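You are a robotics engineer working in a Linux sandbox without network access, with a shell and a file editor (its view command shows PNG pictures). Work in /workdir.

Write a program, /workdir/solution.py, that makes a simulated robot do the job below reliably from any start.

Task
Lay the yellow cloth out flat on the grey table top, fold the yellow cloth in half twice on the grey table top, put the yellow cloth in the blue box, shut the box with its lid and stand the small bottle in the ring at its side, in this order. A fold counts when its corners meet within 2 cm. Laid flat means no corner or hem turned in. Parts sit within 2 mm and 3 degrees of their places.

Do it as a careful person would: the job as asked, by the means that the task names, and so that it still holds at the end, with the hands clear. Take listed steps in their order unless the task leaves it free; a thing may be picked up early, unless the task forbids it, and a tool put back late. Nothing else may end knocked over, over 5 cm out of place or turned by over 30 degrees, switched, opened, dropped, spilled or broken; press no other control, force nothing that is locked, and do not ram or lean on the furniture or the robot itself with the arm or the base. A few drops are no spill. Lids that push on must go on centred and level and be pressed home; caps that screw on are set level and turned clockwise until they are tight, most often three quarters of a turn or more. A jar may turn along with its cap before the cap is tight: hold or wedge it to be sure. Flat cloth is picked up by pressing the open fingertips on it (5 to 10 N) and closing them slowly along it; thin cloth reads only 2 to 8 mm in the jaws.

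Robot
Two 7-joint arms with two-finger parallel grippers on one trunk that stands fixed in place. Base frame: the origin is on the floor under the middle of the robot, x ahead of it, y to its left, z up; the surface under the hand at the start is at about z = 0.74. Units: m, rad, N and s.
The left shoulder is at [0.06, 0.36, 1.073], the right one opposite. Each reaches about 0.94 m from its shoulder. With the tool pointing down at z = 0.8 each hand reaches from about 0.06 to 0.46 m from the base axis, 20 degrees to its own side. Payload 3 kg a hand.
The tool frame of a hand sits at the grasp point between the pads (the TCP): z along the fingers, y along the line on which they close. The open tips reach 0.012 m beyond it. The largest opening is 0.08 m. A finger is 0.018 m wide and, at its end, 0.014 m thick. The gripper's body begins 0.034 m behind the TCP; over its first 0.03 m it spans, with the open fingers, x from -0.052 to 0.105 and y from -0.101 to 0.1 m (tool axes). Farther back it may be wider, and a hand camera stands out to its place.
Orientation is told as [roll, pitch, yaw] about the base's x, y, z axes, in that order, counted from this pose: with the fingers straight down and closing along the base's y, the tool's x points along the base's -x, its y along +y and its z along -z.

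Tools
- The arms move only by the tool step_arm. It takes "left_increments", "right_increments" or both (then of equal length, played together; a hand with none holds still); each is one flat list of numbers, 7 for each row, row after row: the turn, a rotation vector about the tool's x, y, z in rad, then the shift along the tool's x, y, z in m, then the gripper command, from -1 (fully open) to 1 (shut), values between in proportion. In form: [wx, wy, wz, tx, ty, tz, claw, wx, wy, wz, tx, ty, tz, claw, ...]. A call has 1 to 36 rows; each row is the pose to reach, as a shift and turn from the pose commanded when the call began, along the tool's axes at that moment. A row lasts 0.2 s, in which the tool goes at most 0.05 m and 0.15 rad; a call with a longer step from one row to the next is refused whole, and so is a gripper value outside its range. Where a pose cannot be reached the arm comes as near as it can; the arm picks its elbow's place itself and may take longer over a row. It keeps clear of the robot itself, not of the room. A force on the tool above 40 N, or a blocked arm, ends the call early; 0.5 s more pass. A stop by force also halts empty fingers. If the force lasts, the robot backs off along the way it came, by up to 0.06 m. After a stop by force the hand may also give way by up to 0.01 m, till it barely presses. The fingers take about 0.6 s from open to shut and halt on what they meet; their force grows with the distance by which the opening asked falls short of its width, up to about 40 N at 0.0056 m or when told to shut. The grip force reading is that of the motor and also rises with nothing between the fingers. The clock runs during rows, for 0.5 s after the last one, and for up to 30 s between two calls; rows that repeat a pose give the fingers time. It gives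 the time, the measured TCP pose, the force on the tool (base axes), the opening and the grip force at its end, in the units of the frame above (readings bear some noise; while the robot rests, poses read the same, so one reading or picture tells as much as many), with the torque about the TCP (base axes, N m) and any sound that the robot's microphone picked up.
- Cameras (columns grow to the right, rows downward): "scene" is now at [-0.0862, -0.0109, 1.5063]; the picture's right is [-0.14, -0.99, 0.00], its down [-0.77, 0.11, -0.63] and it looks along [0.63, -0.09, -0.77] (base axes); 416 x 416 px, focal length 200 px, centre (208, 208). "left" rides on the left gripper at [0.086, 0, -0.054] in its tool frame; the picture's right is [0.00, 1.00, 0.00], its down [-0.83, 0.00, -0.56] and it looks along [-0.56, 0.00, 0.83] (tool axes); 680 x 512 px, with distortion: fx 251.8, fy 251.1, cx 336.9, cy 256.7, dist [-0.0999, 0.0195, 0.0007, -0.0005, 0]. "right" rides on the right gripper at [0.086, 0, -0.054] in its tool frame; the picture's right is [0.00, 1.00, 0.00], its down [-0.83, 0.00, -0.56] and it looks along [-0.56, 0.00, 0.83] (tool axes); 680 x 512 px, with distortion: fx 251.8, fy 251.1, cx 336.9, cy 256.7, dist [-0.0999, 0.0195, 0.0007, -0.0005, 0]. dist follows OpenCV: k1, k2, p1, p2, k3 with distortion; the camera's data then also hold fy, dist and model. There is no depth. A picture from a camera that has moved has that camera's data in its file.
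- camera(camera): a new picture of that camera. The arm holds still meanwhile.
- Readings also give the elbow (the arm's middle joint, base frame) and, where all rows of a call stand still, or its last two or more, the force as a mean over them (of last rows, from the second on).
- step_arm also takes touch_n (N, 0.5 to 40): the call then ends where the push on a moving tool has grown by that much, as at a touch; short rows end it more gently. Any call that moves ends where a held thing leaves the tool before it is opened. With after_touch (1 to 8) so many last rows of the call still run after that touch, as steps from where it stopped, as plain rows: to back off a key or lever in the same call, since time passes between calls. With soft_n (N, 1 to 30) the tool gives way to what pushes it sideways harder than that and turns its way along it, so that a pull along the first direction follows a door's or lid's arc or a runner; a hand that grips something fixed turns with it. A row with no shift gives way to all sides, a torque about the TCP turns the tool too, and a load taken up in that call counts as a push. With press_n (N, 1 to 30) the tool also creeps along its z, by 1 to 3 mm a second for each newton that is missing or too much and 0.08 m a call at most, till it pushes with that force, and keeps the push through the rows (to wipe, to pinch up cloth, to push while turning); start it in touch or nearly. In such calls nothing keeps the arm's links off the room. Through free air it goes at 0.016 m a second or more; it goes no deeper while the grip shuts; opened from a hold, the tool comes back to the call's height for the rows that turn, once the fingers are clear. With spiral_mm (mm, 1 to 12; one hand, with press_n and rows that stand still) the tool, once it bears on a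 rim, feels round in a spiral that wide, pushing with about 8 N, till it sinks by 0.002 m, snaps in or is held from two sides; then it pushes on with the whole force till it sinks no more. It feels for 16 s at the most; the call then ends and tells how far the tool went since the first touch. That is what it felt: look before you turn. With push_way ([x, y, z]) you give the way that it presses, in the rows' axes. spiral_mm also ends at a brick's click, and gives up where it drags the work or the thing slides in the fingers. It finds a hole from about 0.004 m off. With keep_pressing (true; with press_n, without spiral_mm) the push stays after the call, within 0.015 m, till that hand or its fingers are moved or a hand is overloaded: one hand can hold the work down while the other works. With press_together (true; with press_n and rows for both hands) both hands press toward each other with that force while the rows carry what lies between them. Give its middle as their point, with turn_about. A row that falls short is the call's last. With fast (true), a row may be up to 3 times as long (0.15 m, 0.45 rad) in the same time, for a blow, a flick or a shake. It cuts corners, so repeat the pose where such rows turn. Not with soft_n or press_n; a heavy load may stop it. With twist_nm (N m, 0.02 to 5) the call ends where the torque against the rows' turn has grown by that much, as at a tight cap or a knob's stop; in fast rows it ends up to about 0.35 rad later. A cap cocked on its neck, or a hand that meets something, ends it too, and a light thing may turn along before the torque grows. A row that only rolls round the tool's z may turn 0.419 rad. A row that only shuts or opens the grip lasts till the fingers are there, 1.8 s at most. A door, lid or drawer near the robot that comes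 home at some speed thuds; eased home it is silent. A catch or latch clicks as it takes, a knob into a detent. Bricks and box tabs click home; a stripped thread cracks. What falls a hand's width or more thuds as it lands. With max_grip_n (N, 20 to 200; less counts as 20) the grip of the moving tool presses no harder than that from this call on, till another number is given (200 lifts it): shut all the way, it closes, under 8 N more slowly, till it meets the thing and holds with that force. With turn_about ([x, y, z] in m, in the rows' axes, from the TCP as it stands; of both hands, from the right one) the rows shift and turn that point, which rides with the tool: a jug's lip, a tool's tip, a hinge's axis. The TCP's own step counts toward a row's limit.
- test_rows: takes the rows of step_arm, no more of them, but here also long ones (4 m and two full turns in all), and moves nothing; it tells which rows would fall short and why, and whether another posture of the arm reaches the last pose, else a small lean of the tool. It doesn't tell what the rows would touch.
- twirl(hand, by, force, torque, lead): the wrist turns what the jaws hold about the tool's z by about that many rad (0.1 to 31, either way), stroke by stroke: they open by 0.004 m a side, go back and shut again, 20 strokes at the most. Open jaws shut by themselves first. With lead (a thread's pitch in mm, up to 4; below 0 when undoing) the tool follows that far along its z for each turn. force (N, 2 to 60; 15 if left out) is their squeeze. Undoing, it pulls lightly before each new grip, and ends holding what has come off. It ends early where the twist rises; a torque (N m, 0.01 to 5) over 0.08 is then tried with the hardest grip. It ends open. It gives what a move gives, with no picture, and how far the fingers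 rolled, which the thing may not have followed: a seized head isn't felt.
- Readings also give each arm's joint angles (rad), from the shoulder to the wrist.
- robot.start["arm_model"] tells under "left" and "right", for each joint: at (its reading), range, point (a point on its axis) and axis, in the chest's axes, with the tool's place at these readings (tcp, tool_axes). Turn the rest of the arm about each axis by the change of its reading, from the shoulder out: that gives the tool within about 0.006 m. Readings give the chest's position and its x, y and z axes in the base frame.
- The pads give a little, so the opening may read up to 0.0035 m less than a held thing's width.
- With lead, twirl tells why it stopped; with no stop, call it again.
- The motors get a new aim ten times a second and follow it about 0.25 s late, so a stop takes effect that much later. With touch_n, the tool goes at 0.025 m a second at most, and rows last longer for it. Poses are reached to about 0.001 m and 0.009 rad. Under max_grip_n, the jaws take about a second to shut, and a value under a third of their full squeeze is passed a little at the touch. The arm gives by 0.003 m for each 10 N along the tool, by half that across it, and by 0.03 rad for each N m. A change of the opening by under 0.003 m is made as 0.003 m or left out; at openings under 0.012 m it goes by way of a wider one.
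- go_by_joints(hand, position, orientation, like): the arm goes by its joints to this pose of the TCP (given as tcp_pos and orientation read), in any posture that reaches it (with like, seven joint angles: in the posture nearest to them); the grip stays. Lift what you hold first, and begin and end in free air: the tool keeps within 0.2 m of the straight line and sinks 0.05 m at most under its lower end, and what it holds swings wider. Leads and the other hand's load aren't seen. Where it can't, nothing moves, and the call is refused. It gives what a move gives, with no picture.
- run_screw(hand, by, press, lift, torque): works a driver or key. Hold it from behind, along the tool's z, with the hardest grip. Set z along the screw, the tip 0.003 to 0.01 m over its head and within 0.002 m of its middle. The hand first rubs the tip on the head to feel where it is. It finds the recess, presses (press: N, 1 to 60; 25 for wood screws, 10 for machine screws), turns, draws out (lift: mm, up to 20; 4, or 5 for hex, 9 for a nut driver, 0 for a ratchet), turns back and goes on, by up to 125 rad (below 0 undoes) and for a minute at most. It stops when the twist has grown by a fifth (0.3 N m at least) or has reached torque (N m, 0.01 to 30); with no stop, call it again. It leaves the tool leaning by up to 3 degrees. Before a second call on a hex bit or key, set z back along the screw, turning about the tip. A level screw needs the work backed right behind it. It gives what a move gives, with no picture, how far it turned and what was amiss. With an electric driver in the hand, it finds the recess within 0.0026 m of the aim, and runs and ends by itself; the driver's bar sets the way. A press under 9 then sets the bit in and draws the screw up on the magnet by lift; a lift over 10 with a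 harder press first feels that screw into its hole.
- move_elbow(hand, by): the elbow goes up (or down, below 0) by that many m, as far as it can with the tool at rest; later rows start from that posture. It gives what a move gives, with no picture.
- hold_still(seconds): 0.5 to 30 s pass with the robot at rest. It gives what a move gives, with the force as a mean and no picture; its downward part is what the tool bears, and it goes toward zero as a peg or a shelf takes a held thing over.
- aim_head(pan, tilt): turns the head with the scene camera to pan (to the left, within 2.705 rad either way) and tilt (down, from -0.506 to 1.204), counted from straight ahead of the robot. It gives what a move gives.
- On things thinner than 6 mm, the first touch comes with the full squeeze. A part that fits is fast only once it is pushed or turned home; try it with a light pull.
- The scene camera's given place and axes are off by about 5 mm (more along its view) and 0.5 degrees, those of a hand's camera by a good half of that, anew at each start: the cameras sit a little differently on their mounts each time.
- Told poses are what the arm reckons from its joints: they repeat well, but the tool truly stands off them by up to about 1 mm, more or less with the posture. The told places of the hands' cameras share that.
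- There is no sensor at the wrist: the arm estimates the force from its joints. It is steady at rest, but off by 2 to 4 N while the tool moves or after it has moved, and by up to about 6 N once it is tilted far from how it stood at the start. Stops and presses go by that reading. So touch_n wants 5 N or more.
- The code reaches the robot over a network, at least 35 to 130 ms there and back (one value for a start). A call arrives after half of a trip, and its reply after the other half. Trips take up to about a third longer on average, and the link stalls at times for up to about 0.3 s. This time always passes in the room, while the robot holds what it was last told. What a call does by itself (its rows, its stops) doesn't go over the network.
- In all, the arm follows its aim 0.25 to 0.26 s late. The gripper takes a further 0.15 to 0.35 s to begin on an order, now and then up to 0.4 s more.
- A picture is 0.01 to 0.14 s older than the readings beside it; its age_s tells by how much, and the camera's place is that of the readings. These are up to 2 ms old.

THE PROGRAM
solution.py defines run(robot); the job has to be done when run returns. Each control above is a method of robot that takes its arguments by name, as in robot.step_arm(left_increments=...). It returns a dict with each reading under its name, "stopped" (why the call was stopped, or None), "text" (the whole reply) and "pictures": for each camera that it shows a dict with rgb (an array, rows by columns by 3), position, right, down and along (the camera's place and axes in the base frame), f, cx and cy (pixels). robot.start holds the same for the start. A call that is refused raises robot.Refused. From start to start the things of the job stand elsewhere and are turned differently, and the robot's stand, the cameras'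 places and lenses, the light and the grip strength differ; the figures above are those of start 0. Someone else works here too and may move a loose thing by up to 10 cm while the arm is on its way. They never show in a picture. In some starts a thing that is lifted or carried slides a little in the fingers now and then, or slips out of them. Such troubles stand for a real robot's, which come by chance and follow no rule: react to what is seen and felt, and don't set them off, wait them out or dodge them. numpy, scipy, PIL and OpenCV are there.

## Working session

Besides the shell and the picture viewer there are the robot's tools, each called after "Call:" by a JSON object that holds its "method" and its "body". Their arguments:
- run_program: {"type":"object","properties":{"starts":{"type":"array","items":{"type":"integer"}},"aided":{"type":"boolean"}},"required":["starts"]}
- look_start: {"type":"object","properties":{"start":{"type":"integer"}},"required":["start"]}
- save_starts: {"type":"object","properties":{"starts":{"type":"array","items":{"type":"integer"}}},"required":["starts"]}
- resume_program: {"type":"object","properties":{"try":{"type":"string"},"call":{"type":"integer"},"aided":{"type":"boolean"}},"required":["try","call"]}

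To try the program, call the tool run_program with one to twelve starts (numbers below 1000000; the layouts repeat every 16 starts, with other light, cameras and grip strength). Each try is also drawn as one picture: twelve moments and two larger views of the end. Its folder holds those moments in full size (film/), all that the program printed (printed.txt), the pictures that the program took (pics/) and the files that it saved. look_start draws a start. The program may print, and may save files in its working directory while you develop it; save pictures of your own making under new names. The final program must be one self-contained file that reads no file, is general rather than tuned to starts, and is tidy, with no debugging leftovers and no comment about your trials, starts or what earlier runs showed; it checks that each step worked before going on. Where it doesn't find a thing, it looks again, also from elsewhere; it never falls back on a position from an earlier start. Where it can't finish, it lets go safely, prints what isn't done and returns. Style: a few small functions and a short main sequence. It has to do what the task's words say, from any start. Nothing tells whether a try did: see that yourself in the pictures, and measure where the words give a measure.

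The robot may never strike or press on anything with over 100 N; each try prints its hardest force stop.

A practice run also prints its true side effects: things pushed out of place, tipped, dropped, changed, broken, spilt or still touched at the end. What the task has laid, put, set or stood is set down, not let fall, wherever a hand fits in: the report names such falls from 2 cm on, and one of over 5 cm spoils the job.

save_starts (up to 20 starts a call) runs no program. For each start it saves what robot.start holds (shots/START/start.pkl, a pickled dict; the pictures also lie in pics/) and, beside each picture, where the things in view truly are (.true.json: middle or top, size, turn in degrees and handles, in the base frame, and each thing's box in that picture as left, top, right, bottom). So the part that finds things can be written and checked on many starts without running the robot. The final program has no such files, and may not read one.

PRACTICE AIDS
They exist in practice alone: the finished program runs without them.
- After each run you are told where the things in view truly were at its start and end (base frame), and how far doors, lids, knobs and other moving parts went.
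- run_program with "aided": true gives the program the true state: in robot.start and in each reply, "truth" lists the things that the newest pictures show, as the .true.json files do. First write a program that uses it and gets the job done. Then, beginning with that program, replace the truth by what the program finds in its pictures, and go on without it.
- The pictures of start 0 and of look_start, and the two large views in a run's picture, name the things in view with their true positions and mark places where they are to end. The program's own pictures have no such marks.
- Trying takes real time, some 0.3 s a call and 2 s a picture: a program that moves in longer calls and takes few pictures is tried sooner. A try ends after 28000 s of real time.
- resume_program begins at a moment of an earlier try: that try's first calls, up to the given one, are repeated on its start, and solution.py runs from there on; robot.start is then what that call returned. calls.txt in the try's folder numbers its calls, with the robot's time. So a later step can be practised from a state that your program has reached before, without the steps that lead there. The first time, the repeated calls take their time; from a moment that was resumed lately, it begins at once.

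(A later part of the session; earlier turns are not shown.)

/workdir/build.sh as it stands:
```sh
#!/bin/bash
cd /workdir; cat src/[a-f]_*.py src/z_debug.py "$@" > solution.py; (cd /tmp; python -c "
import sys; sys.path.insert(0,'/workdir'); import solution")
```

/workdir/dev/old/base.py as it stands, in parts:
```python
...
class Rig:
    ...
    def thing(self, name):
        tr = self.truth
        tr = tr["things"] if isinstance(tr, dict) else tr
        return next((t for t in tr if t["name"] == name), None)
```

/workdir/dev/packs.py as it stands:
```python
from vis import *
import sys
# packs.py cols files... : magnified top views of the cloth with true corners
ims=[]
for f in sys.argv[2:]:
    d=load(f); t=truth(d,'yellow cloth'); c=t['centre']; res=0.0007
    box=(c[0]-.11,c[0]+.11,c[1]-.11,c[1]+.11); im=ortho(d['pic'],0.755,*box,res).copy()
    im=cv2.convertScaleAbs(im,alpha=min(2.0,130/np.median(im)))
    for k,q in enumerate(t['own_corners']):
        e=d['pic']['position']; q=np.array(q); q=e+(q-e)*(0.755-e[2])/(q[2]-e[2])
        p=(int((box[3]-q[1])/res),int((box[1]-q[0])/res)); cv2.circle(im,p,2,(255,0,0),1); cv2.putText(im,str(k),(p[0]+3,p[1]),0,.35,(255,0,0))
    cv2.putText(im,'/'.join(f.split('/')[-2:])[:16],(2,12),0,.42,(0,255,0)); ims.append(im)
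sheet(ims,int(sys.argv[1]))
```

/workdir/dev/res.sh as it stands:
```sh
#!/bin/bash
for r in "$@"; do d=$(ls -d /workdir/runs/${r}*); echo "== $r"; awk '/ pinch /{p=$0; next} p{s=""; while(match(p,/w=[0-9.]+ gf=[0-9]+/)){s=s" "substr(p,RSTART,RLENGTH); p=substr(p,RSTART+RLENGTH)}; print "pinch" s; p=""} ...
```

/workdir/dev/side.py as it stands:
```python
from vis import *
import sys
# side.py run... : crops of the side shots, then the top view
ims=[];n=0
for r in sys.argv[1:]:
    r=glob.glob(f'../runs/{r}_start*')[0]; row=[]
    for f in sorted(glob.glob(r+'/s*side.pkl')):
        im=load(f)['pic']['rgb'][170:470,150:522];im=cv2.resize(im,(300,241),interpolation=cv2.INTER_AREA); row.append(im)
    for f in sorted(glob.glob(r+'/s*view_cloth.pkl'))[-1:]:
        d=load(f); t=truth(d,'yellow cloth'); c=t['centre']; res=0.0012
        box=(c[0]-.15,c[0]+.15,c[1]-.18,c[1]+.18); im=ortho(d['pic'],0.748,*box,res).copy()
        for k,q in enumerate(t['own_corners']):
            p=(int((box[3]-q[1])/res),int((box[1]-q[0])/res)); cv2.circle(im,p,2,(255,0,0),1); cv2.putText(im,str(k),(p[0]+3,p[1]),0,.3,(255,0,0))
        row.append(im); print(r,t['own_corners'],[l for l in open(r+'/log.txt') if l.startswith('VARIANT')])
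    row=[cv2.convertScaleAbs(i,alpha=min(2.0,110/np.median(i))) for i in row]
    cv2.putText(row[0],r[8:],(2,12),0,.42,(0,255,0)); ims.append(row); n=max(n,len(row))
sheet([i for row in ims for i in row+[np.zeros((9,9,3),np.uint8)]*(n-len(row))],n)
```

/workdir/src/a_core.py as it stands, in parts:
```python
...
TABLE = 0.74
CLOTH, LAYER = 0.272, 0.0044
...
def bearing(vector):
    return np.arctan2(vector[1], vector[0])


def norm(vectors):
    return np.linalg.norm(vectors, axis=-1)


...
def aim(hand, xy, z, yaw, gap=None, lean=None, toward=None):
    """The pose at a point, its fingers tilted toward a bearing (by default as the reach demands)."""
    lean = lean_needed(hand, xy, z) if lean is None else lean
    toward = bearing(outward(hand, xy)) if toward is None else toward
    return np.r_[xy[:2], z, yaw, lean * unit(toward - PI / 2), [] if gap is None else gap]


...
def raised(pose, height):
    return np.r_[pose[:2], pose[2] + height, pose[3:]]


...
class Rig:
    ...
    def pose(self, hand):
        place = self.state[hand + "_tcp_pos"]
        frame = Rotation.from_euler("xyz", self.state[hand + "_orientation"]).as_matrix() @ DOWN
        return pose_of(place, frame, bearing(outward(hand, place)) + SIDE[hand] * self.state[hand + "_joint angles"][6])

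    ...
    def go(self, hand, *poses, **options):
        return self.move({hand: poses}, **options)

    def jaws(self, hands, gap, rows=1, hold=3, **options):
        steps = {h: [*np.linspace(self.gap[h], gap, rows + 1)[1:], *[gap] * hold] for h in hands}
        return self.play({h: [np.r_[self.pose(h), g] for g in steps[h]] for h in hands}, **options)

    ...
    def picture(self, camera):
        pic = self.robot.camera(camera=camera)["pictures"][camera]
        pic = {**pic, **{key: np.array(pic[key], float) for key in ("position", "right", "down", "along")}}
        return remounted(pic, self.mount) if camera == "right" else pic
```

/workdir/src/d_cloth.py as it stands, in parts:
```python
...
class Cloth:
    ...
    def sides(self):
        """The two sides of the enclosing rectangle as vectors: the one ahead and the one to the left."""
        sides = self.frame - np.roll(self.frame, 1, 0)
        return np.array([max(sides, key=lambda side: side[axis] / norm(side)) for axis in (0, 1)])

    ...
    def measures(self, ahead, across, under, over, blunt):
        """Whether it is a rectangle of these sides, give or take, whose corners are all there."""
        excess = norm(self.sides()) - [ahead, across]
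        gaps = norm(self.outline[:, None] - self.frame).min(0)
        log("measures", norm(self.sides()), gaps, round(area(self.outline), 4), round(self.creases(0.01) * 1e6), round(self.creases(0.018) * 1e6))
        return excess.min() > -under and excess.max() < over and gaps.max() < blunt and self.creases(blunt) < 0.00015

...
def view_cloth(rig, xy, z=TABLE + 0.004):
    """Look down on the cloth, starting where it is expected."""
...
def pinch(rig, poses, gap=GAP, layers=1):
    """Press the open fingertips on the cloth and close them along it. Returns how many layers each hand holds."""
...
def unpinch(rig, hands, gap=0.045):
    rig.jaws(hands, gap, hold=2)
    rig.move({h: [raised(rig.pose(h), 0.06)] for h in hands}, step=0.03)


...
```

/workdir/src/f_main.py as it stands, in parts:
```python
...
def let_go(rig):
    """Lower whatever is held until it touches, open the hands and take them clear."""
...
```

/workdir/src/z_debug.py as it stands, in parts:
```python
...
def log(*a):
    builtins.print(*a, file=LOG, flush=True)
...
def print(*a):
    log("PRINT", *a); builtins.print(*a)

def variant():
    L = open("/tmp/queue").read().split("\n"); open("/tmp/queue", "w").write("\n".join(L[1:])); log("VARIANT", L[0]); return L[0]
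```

Call:
{"method": "resume_program", "body": {"try": "015_start7", "call": 84, "aided": true}}

```text
start 7: the program ran to its end; ended at 243 s after 29 calls; force stops 0; side effects: none; picture: runs/075_start7/film.png
truly, at the start (base frame, m): yellow cloth middle [0.542, -0.427, 0.755], its own corners [[0.513, -0.442, 0.743], [0.546, -0.55, 0.745], [0.654, -0.518, 0.743], [0.613, -0.342, 0.743]], 46% lying open; grey table top top [0.597, -0.203, 0.74], turned 90.0 degrees; cloth box top [0.365, -0.699, 0.744], turned -85.0 degrees; blue box middle [0.367, -0.717, 0.762], turned -85.0 degrees; blue lid middle [0.641, -0.644, 0.757], turned -12.0 degrees; small bottle middle [0.575, -0.817, 0.787], turned 84.0 degrees; folded orange t-shirt middle [0.449, -0.165, 0.771], turned -89.0 degrees; folded orange t-shirt middle [0.452, -0.16, 0.75], turned -91.0 degrees; orange t-shirt middle [0.474, 0.234, 0.766], its own corners (two of the hem, then the upper outer ends) [[0.492, 0.227, 0.741], [0.458, 0.285, 0.741], [0.436, 0.321, 0.745], [0.54, 0.161, 0.741]], the middle of its top edge [0.474, 0.349, 0.741], 24% lying open
truly, at the end (base frame, m): yellow cloth middle [0.705, -0.015, 0.752], its own corners [[0.816, -0.083, 0.743], [0.732, 0.044, 0.782], [0.773, 0.052, 0.747], [0.752, 0.09, 0.743]], 36% lying open; grey table top top [0.597, -0.203, 0.74], turned 90.0 degrees; blue box middle [0.367, -0.717, 0.762], turned -85.0 degrees; blue lid middle [0.641, -0.644, 0.757], turned -12.0 degrees; orange t-shirt middle [0.474, 0.234, 0.766], its own corners (two of the hem, then the upper outer ends) [[0.492, 0.227, 0.741], [0.458, 0.285, 0.741], [0.436, 0.321, 0.745], [0.54, 0.161, 0.741]], the middle of its top edge [0.474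, 0.349, 0.741], 24% lying open; folded orange t-shirt middle [0.441, -0.165, 0.771], turned -87.0 degrees; folded orange t-shirt middle [0.443, -0.16, 0.75], turned -89.0 degrees
```

```bash
cd /workdir; dev/res.sh 073 074 075; cd dev; python packs.py 3 $(for r in 073 074 075; do ls ../runs/${r}_start7/*view_cloth.pkl | tail -1; done)
```

```text
== 073
VARIANT dict(), dict()
pinch w=0.0043 gf=16 w=0.0047 gf=15
measures [0.1407 0.284 ] [0.0075 0.004 0.0078 0.0031] 0.0381 0 0
ERR1 T-B right [7. 9. 9.] left [-7. 4. 14.]
pinch w=0.0074 gf=22
measures [0.1449 0.1532] [0.0083 0.0042 0.0187 0.0136] 0.0204 152 0
ERR2 Ttop Btop Bbot Tbot [-7 26 3] [-4 8 17] [3 -2 3] [-3 2 9] max 31.0
== 074
VARIANT dict(sweep=0.05, end=-0.058, shift=(0, 0.006)), dict(hold=0.06)
pinch w=0.0043 gf=16 w=0.0043 gf=25
measures [0.1413 0.2841] [0.0048 0.0078 0.005 0.0061] 0.0381 0 0
ERR1 T-B right [8. 6. 6.] left [-1. 1. 10.]
pinch w=0.0067 gf=21
measures [0.1515 0.1474] [0.0129 0.0038 0.0088 0.0152] 0.0208 956 45
ERR2 Ttop Btop Bbot Tbot [6 12 11] [6 -4 21] [0 0 3] [0 0 8] max 16.0
== 075
VARIANT dict(z=0.778, shift=(0, 0.008)), dict(gap=0.04, inset=0.027)
pinch w=0.0043 gf=16 w=0.0043 gf=25
measures [0.1412 0.285 ] [0.0083 0.005 0.0102 0.0074] 0.0382 0 0
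ERR1 T-B right [8. 11. 5.] left [-9. 6. 6.]
pinch w=0.0043 gf=25
measures [0.1714 0.2107] [0.0177 0.0692 0.0203 0.0362] 0.0242 3906 3227
ERR2 Ttop Btop Bbot Tbot [-30 -27 42] [54 -154 3] [-10 19 3] [10 -19 7] max 184.0
```

View /tmp/m.png

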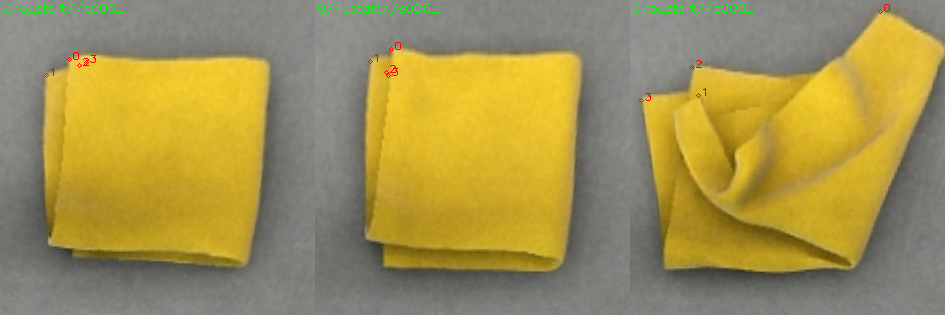

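```bash
cd /workdir; for r in 073 074; do grep -A9 "ERR1" runs/${r}_start7/log.txt | cut -c1-120 | tail -6; grep -E "FOLD|shot [56]" runs/${r}_start7/log.txt | tail -3| cut -c1-200;  grep "^t=.* fold" runs/${r}_start7/log.txt | tail -3 | cut -c1-110; done
```

```text
t=221.5 pinch R [ 0.703 -0.1    0.759  0.012  0.009 -0.005] F=[-0.8, 1.1, 10.1] w=0.0076 gf=23 E=[ 0.32 -0.22  1.21] q=[
t=222.3 pinch R [ 0.701 -0.102  0.768  0.012  0.005  0.002] F=[-1.4, 1.1, -2.6] w=0.0074 gf=22 E=[ 0.32 -0.23  1.22] q=[
t=224.5 fold R [ 0.702 -0.076  0.85   0.012 -0.005 -0.   ] F=[-2.2, -0.6, 0.0] w=0.0074 gf=22 E=[ 0.3  -0.23  1.25] q=[ 
  shot 5 right mid [[0.741, -0.098, 0.81], [0.751, -0.103, 0.834], [0.756, 0.03, 0.756], [0.763, 0.026, 0.743]] 0.26
FOLD {'right': array([ 0.757, -0.128])} {'right': array([0.7599, 0.035 ])}
t=226.2 fold R [ 0.706 -0.025  0.784  0.012  0.002  0.002] F=[-0.2, -0.5, 0.3] w=0.0074 gf=21 E=[ 0.32 -0.2   1.19] q=[ 
  shot 5 right mid [[0.741, -0.098, 0.81], [0.751, -0.103, 0.834], [0.756, 0.03, 0.756], [0.763, 0.026, 0.743]] 0.26
FOLD {'right': array([ 0.757, -0.128])} {'right': array([0.7599, 0.035 ])}
  shot 6 right run-view_cloth [[0.758, 0.035, 0.757], [0.755, 0.053, 0.743], [0.759, 0.029, 0.749], [0.765, 0.024, 0.743]] 0.29
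t=226.2 fold R [ 0.706 -0.025  0.784  0.012  0.002  0.002] F=[-0.2, -0.5, 0.3] w=0.0074 gf=21 E=[ 0.32 -0.2   
t=227.6 fold R [ 0.706 -0.025  0.783  0.012  0.002  0.004] F=[-1.0, 0.2, 0.1] w=0.0203 gf=0 E=[ 0.32 -0.2   1.
t=230.4 fold R [ 0.705  0.044  0.833  0.011  0.002 -0.007] F=[-0.1, 0.1, -0.9] w=0.0454 gf=0 E=[ 0.31 -0.18  1
t=222.0 pinch R [ 0.694 -0.103  0.758 -0.009  0.002 -0.002] F=[-0.6, 2.1, 8.0] w=0.007 gf=21 E=[ 0.32 -0.23  1.21] q=[ 0
t=222.8 pinch R [ 0.693 -0.103  0.768 -0.009 -0.001  0.005] F=[-1.4, -0.6, -2.2] w=0.0067 gf=21 E=[ 0.32 -0.23  1.22] q=
t=225.0 fold R [ 0.694 -0.08   0.85   0.    -0.002  0.004] F=[-1.7, 0.9, -1.1] w=0.0067 gf=20 E=[ 0.3  -0.23  1.26] q=[ 
  shot 5 right mid [[0.743, -0.099, 0.836], [0.739, -0.111, 0.857], [0.772, 0.038, 0.753], [0.773, 0.038, 0.743]] 0.28
FOLD {'right': array([ 0.753, -0.131])} {'right': array([0.7737, 0.04  ])}
t=226.9 fold R [ 0.714 -0.018  0.784 -0.002 -0.002 -0.005] F=[-2.3, 0.4, 0.2] w=0.0067 gf=20 E=[ 0.32 -0.2   1.18] q=[ 0
  shot 5 right mid [[0.743, -0.099, 0.836], [0.739, -0.111, 0.857], [0.772, 0.038, 0.753], [0.773, 0.038, 0.743]] 0.28
FOLD {'right': array([ 0.753, -0.131])} {'right': array([0.7737, 0.04  ])}
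  shot 6 right run-view_cloth [[0.779, 0.034, 0.761], [0.778, 0.05, 0.751], [0.772, 0.039, 0.748], [0.773, 0.038, 0.743]] 0.28
t=226.9 fold R [ 0.714 -0.018  0.784 -0.002 -0.002 -0.005] F=[-2.3, 0.4, 0.2] w=0.0067 gf=20 E=[ 0.32 -0.2   1
t=228.3 fold R [ 0.714 -0.018  0.783 -0.002 -0.002 -0.005] F=[-1.2, 1.5, 0.7] w=0.0196 gf=0 E=[ 0.32 -0.2   1.
t=231.2 fold R [ 0.714  0.05   0.833 -0.01   0.     0.002] F=[-1.2, 0.6, -0.5] w=0.0446 gf=0 E=[ 0.32 -0.18  1
```

```bash
cd /workdir && tail -1 runs/074_start7/calls.txt; cat > dev/e29.py <<'EOF'
def err(g, tag):
    c = np.array(g.thing("yellow cloth")["own_corners"])[[1, 0, 3, 2]] * 1000
    log("ERR", tag, *(c - [*c[2:, :2].mean(0), 740]).round().astype(int), "max", norm(c[:, None, :2] - c[:, :2]).max().round())

def carry(rig, cloth, x=0.0, y=0.0, turn=0.0, gap=0.08, press=5, top=0.88):
    ahead, left = cloth.sides() / norm(cloth.sides())[:, None]; h = "right"
    pinch(rig, {h: aim(h, cloth.centre + x * ahead + y * left, TABLE + 0.025, bearing(ahead) + turn)}, gap, 4)
    here = rig.pose(h)
    rig.go(h, np.r_[here[:2], top, here[3:]], np.r_[here[0], here[1] - 0.1, top, here[3:]], np.r_[here[:2], top, here[3:]], step=0.03, hold=3)
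    rig.picture(h, "side"); err(rig, "lifted")
    rig.go(h, np.r_[here[:2], 0.83, here[3:]])
    rig.go(h, np.r_[here[:2], 0.775, here[3:]], step=0.005, touch_n=8)
    rig.picture(h, "side"); err(rig, "down")
    if press:
        rig.jaws([h], 0, hold=4, press_n=press)
        rig.jaws([h], gap, rows=6, hold=2, press_n=press)
        rig.go(h, raised(rig.pose(h), 0.06), step=0.03)
    else:
        unpinch(rig, [h], gap)

def run(robot):
    g = Rig(robot)
    c = view_cloth(g, np.array([0.7, -0.02]), 0.758); err(g, "pack")
    for V in eval(variant()):
        try: carry(g, c, **V)
        except Failed as e: print(e); let_go(g)
        c = view_cloth(g, c.centre, 0.758); c.measures(CLOTH, CLOTH, 0, 0, 0); err(g, "after")
EOF
./build.sh dev/e29.py; cat > /tmp/queue <<'EOF'
[dict()]
[dict(turn=1.57, y=-0.035)]
[dict(x=-0.04)]
[dict(turn=-0.785, x=-0.02, y=-0.02)]
EOF
```

```text
113 233.7 s camera
```

Call:
{"method": "resume_program", "body": {"try": "074_start7", "call": 113, "aided": true}}

```text
start 7: the program ran to its end; ended at 261 s after 18 calls; force stops 0; side effects: none; picture: runs/076_start7/film.png
truly, at the start (base frame, m): yellow cloth middle [0.542, -0.427, 0.755], its own corners [[0.513, -0.442, 0.743], [0.546, -0.55, 0.745], [0.654, -0.518, 0.743], [0.613, -0.342, 0.743]], 46% lying open; grey table top top [0.597, -0.203, 0.74], turned 90.0 degrees; cloth box top [0.365, -0.699, 0.744], turned -85.0 degrees; blue box middle [0.367, -0.717, 0.762], turned -85.0 degrees; blue lid middle [0.641, -0.644, 0.757], turned -12.0 degrees; small bottle middle [0.575, -0.817, 0.787], turned 84.0 degrees; folded orange t-shirt middle [0.449, -0.165, 0.771], turned -89.0 degrees; folded orange t-shirt middle [0.452, -0.16, 0.75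], turned -91.0 degrees; orange t-shirt middle [0.474, 0.234, 0.766], its own corners (two of the hem, then the upper outer ends) [[0.492, 0.227, 0.741], [0.458, 0.285, 0.741], [0.436, 0.321, 0.745], [0.54, 0.161, 0.741]], the middle of its top edge [0.474, 0.349, 0.741], 24% lying open
truly, at the end (base frame, m): yellow cloth middle [0.708, -0.018, 0.759], its own corners [[0.78, 0.027, 0.759], [0.779, 0.041, 0.747], [0.774, 0.026, 0.747], [0.77, 0.029, 0.743]], 22% lying open; grey table top top [0.597, -0.203, 0.74], turned 90.0 degrees; blue box middle [0.367, -0.717, 0.762], turned -85.0 degrees; blue lid middle [0.641, -0.644, 0.757], turned -12.0 degrees; orange t-shirt middle [0.474, 0.234, 0.766], its own corners (two of the hem, then the upper outer ends) [[0.492, 0.227, 0.741], [0.458, 0.285, 0.741], [0.436, 0.321, 0.745], [0.54, 0.161, 0.741]], the middle of its top edge [0.474, 0.349, 0.741], 24% lying open; folded orange t-shirt middle [0.441, -0.165, 0.771], turned -87.0 degrees; folded orange t-shirt middle [0.443, -0.16, 0.75], turned -89.0 degrees
```

Call:
{"method": "resume_program", "body": {"try": "074_start7", "call": 113, "aided": true}}

```text
start 7: the program ran to its end; ended at 270 s after 18 calls; force stops 0; side effects: none; picture: runs/077_start7/film.png
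truly, at the start (base frame, m): yellow cloth middle [0.542, -0.427, 0.755], its own corners [[0.513, -0.442, 0.743], [0.546, -0.55, 0.745], [0.654, -0.518, 0.743], [0.613, -0.342, 0.743]], 46% lying open; grey table top top [0.597, -0.203, 0.74], turned 90.0 degrees; cloth box top [0.365, -0.699, 0.744], turned -85.0 degrees; blue box middle [0.367, -0.717, 0.762], turned -85.0 degrees; blue lid middle [0.641, -0.644, 0.757], turned -12.0 degrees; small bottle middle [0.575, -0.817, 0.787], turned 84.0 degrees; folded orange t-shirt middle [0.449, -0.165, 0.771], turned -89.0 degrees; folded orange t-shirt middle [0.452, -0.16, 0.75], turned -91.0 degrees; orange t-shirt middle [0.474, 0.234, 0.766], its own corners (two of the hem, then the upper outer ends) [[0.492, 0.227, 0.741], [0.458, 0.285, 0.741], [0.436, 0.321, 0.745], [0.54, 0.161, 0.741]], the middle of its top edge [0.474, 0.349, 0.741], 24% lying open
truly, at the end (base frame, m): yellow cloth middle [0.712, -0.027, 0.754], its own corners [[0.785, 0.024, 0.754], [0.784, 0.038, 0.743], [0.781, 0.025, 0.743], [0.732, 0.014, 0.742]], 25% lying open; grey table top top [0.597, -0.203, 0.74], turned 90.0 degrees; blue box middle [0.367, -0.717, 0.762], turned -85.0 degrees; blue lid middle [0.641, -0.644, 0.757], turned -12.0 degrees; orange t-shirt middle [0.474, 0.234, 0.766], its own corners (two of the hem, then the upper outer ends) [[0.492, 0.227, 0.741], [0.458, 0.285, 0.741], [0.436, 0.321, 0.745], [0.54, 0.161, 0.741]], the middle of its top edge [0.474, 0.349, 0.741], 24% lying open; folded orange t-shirt middle [0.441, -0.165, 0.771], turned -87.0 degrees; folded orange t-shirt middle [0.443, -0.16, 0.75], turned -89.0 degrees
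```

Call:
{"method": "resume_program", "body": {"try": "074_start7", "call": 113, "aided": true}}

```text
start 7: the program ran to its end; ended at 263 s after 18 calls; force stops 0; side effects: none; picture: runs/078_start7/film.png
truly, at the start (base frame, m): yellow cloth middle [0.542, -0.427, 0.755], its own corners [[0.513, -0.442, 0.743], [0.546, -0.55, 0.745], [0.654, -0.518, 0.743], [0.613, -0.342, 0.743]], 46% lying open; grey table top top [0.597, -0.203, 0.74], turned 90.0 degrees; cloth box top [0.365, -0.699, 0.744], turned -85.0 degrees; blue box middle [0.367, -0.717, 0.762], turned -85.0 degrees; blue lid middle [0.641, -0.644, 0.757], turned -12.0 degrees; small bottle middle [0.575, -0.817, 0.787], turned 84.0 degrees; folded orange t-shirt middle [0.449, -0.165, 0.771], turned -89.0 degrees; folded orange t-shirt middle [0.452, -0.16, 0.75], turned -91.0 degrees; orange t-shirt middle [0.474, 0.234, 0.766], its own corners (two of the hem, then the upper outer ends) [[0.492, 0.227, 0.741], [0.458, 0.285, 0.741], [0.436, 0.321, 0.745], [0.54, 0.161, 0.741]], the middle of its top edge [0.474, 0.349, 0.741], 24% lying open
truly, at the end (base frame, m): yellow cloth middle [0.702, -0.022, 0.754], its own corners [[0.778, 0.028, 0.759], [0.774, 0.046, 0.75], [0.765, 0.036, 0.748], [0.753, 0.047, 0.743]], 27% lying open; grey table top top [0.597, -0.203, 0.74], turned 90.0 degrees; blue box middle [0.367, -0.717, 0.762], turned -85.0 degrees; blue lid middle [0.641, -0.644, 0.757], turned -12.0 degrees; orange t-shirt middle [0.474, 0.234, 0.766], its own corners (two of the hem, then the upper outer ends) [[0.492, 0.227, 0.741], [0.458, 0.285, 0.741], [0.436, 0.321, 0.745], [0.54, 0.161, 0.741]], the middle of its top edge [0.474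, 0.349, 0.741], 24% lying open; folded orange t-shirt middle [0.441, -0.165, 0.771], turned -87.0 degrees; folded orange t-shirt middle [0.443, -0.16, 0.75], turned -89.0 degrees
```

Call:
{"method": "resume_program", "body": {"try": "074_start7", "call": 113, "aided": true}}

```text
start 7: the program ran to its end; ended at 262 s after 18 calls; force stops 0; side effects: none; picture: runs/079_start7/film.png
truly, at the start (base frame, m): yellow cloth middle [0.542, -0.427, 0.755], its own corners [[0.513, -0.442, 0.743], [0.546, -0.55, 0.745], [0.654, -0.518, 0.743], [0.613, -0.342, 0.743]], 46% lying open; grey table top top [0.597, -0.203, 0.74], turned 90.0 degrees; cloth box top [0.365, -0.699, 0.744], turned -85.0 degrees; blue box middle [0.367, -0.717, 0.762], turned -85.0 degrees; blue lid middle [0.641, -0.644, 0.757], turned -12.0 degrees; small bottle middle [0.575, -0.817, 0.787], turned 84.0 degrees; folded orange t-shirt middle [0.449, -0.165, 0.771], turned -89.0 degrees; folded orange t-shirt middle [0.452, -0.16, 0.75], turned -91.0 degrees; orange t-shirt middle [0.474, 0.234, 0.766], its own corners (two of the hem, then the upper outer ends) [[0.492, 0.227, 0.741], [0.458, 0.285, 0.741], [0.436, 0.321, 0.745], [0.54, 0.161, 0.741]], the middle of its top edge [0.474, 0.349, 0.741], 24% lying open
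truly, at the end (base frame, m): yellow cloth middle [0.684, -0.048, 0.761], its own corners [[0.709, -0.023, 0.743], [0.683, -0.028, 0.75], [0.651, -0.067, 0.747], [0.697, -0.039, 0.743]], 26% lying open; grey table top top [0.597, -0.203, 0.74], turned 90.0 degrees; blue box middle [0.367, -0.717, 0.762], turned -85.0 degrees; blue lid middle [0.641, -0.644, 0.757], turned -12.0 degrees; orange t-shirt middle [0.474, 0.234, 0.766], its own corners (two of the hem, then the upper outer ends) [[0.492, 0.227, 0.741], [0.458, 0.285, 0.741], [0.436, 0.321, 0.745], [0.54, 0.161, 0.741]], the middle of its top edge [0.474, 0.349, 0.741], 24% lying open; folded orange t-shirt middle [0.441, -0.165, 0.771], turned -87.0 degrees; folded orange t-shirt middle [0.443, -0.16, 0.75], turned -89.0 degrees
```

```bash
cd /workdir; dev/res.sh 076 077 078 079 | grep -v -e measures -e "ERR pack"; cd dev; python side.py 076 077 078 079 > /dev/null
```

```text
== 076
VARIANT [dict()]
pinch w=0.0221 gf=24
ERR lifted [8 14 97] [8 16 119] [-2 -4 86] [2 4 101] max 22.0
ERR down [8 15 4] [8 8 19] [-2 0 3] [2 0 7] max 18.0
ERR after [7 14 7] [8 0 19] [-2 2 3] [2 -2 7] max 16.0
== 077
VARIANT [dict(turn=1.57, y=-0.035)]
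pinch w=0.0187 gf=24
ERR lifted [11 14 73] [14 1 85] [-7 -2 55] [7 2 73] max 24.0
ERR down [28 6 3] [26 -8 14] [-22 6 8] [22 -6 3] max 51.0
ERR after [28 18 3] [28 4 14] [-24 -6 2] [24 6 3] max 57.0
== 078
VARIANT [dict(x=-0.04)]
pinch w=0.0184 gf=25
ERR lifted [8 10 71] [22 -2 82] [-6 -2 53] [6 2 73] max 28.0
ERR down [12 6 10] [22 -10 17] [-6 4 3] [6 -4 8] max 31.0
ERR after [15 4 10] [19 -14 19] [-6 6 3] [6 -6 8] max 31.0
== 079
VARIANT [dict(turn=-0.785, x=-0.02, y=-0.02)]
pinch w=0.0126 gf=25
ERR lifted [-8 10 27] [12 6 40] [20 9 3] [-20 -9 37] max 43.0
ERR down [-11 9 4] [14 9 6] [23 13 2] [-23 -13 4] max 53.0
ERR after [9 25 10] [35 30 3] [23 14 3] [-23 -14 7] max 73.0
```

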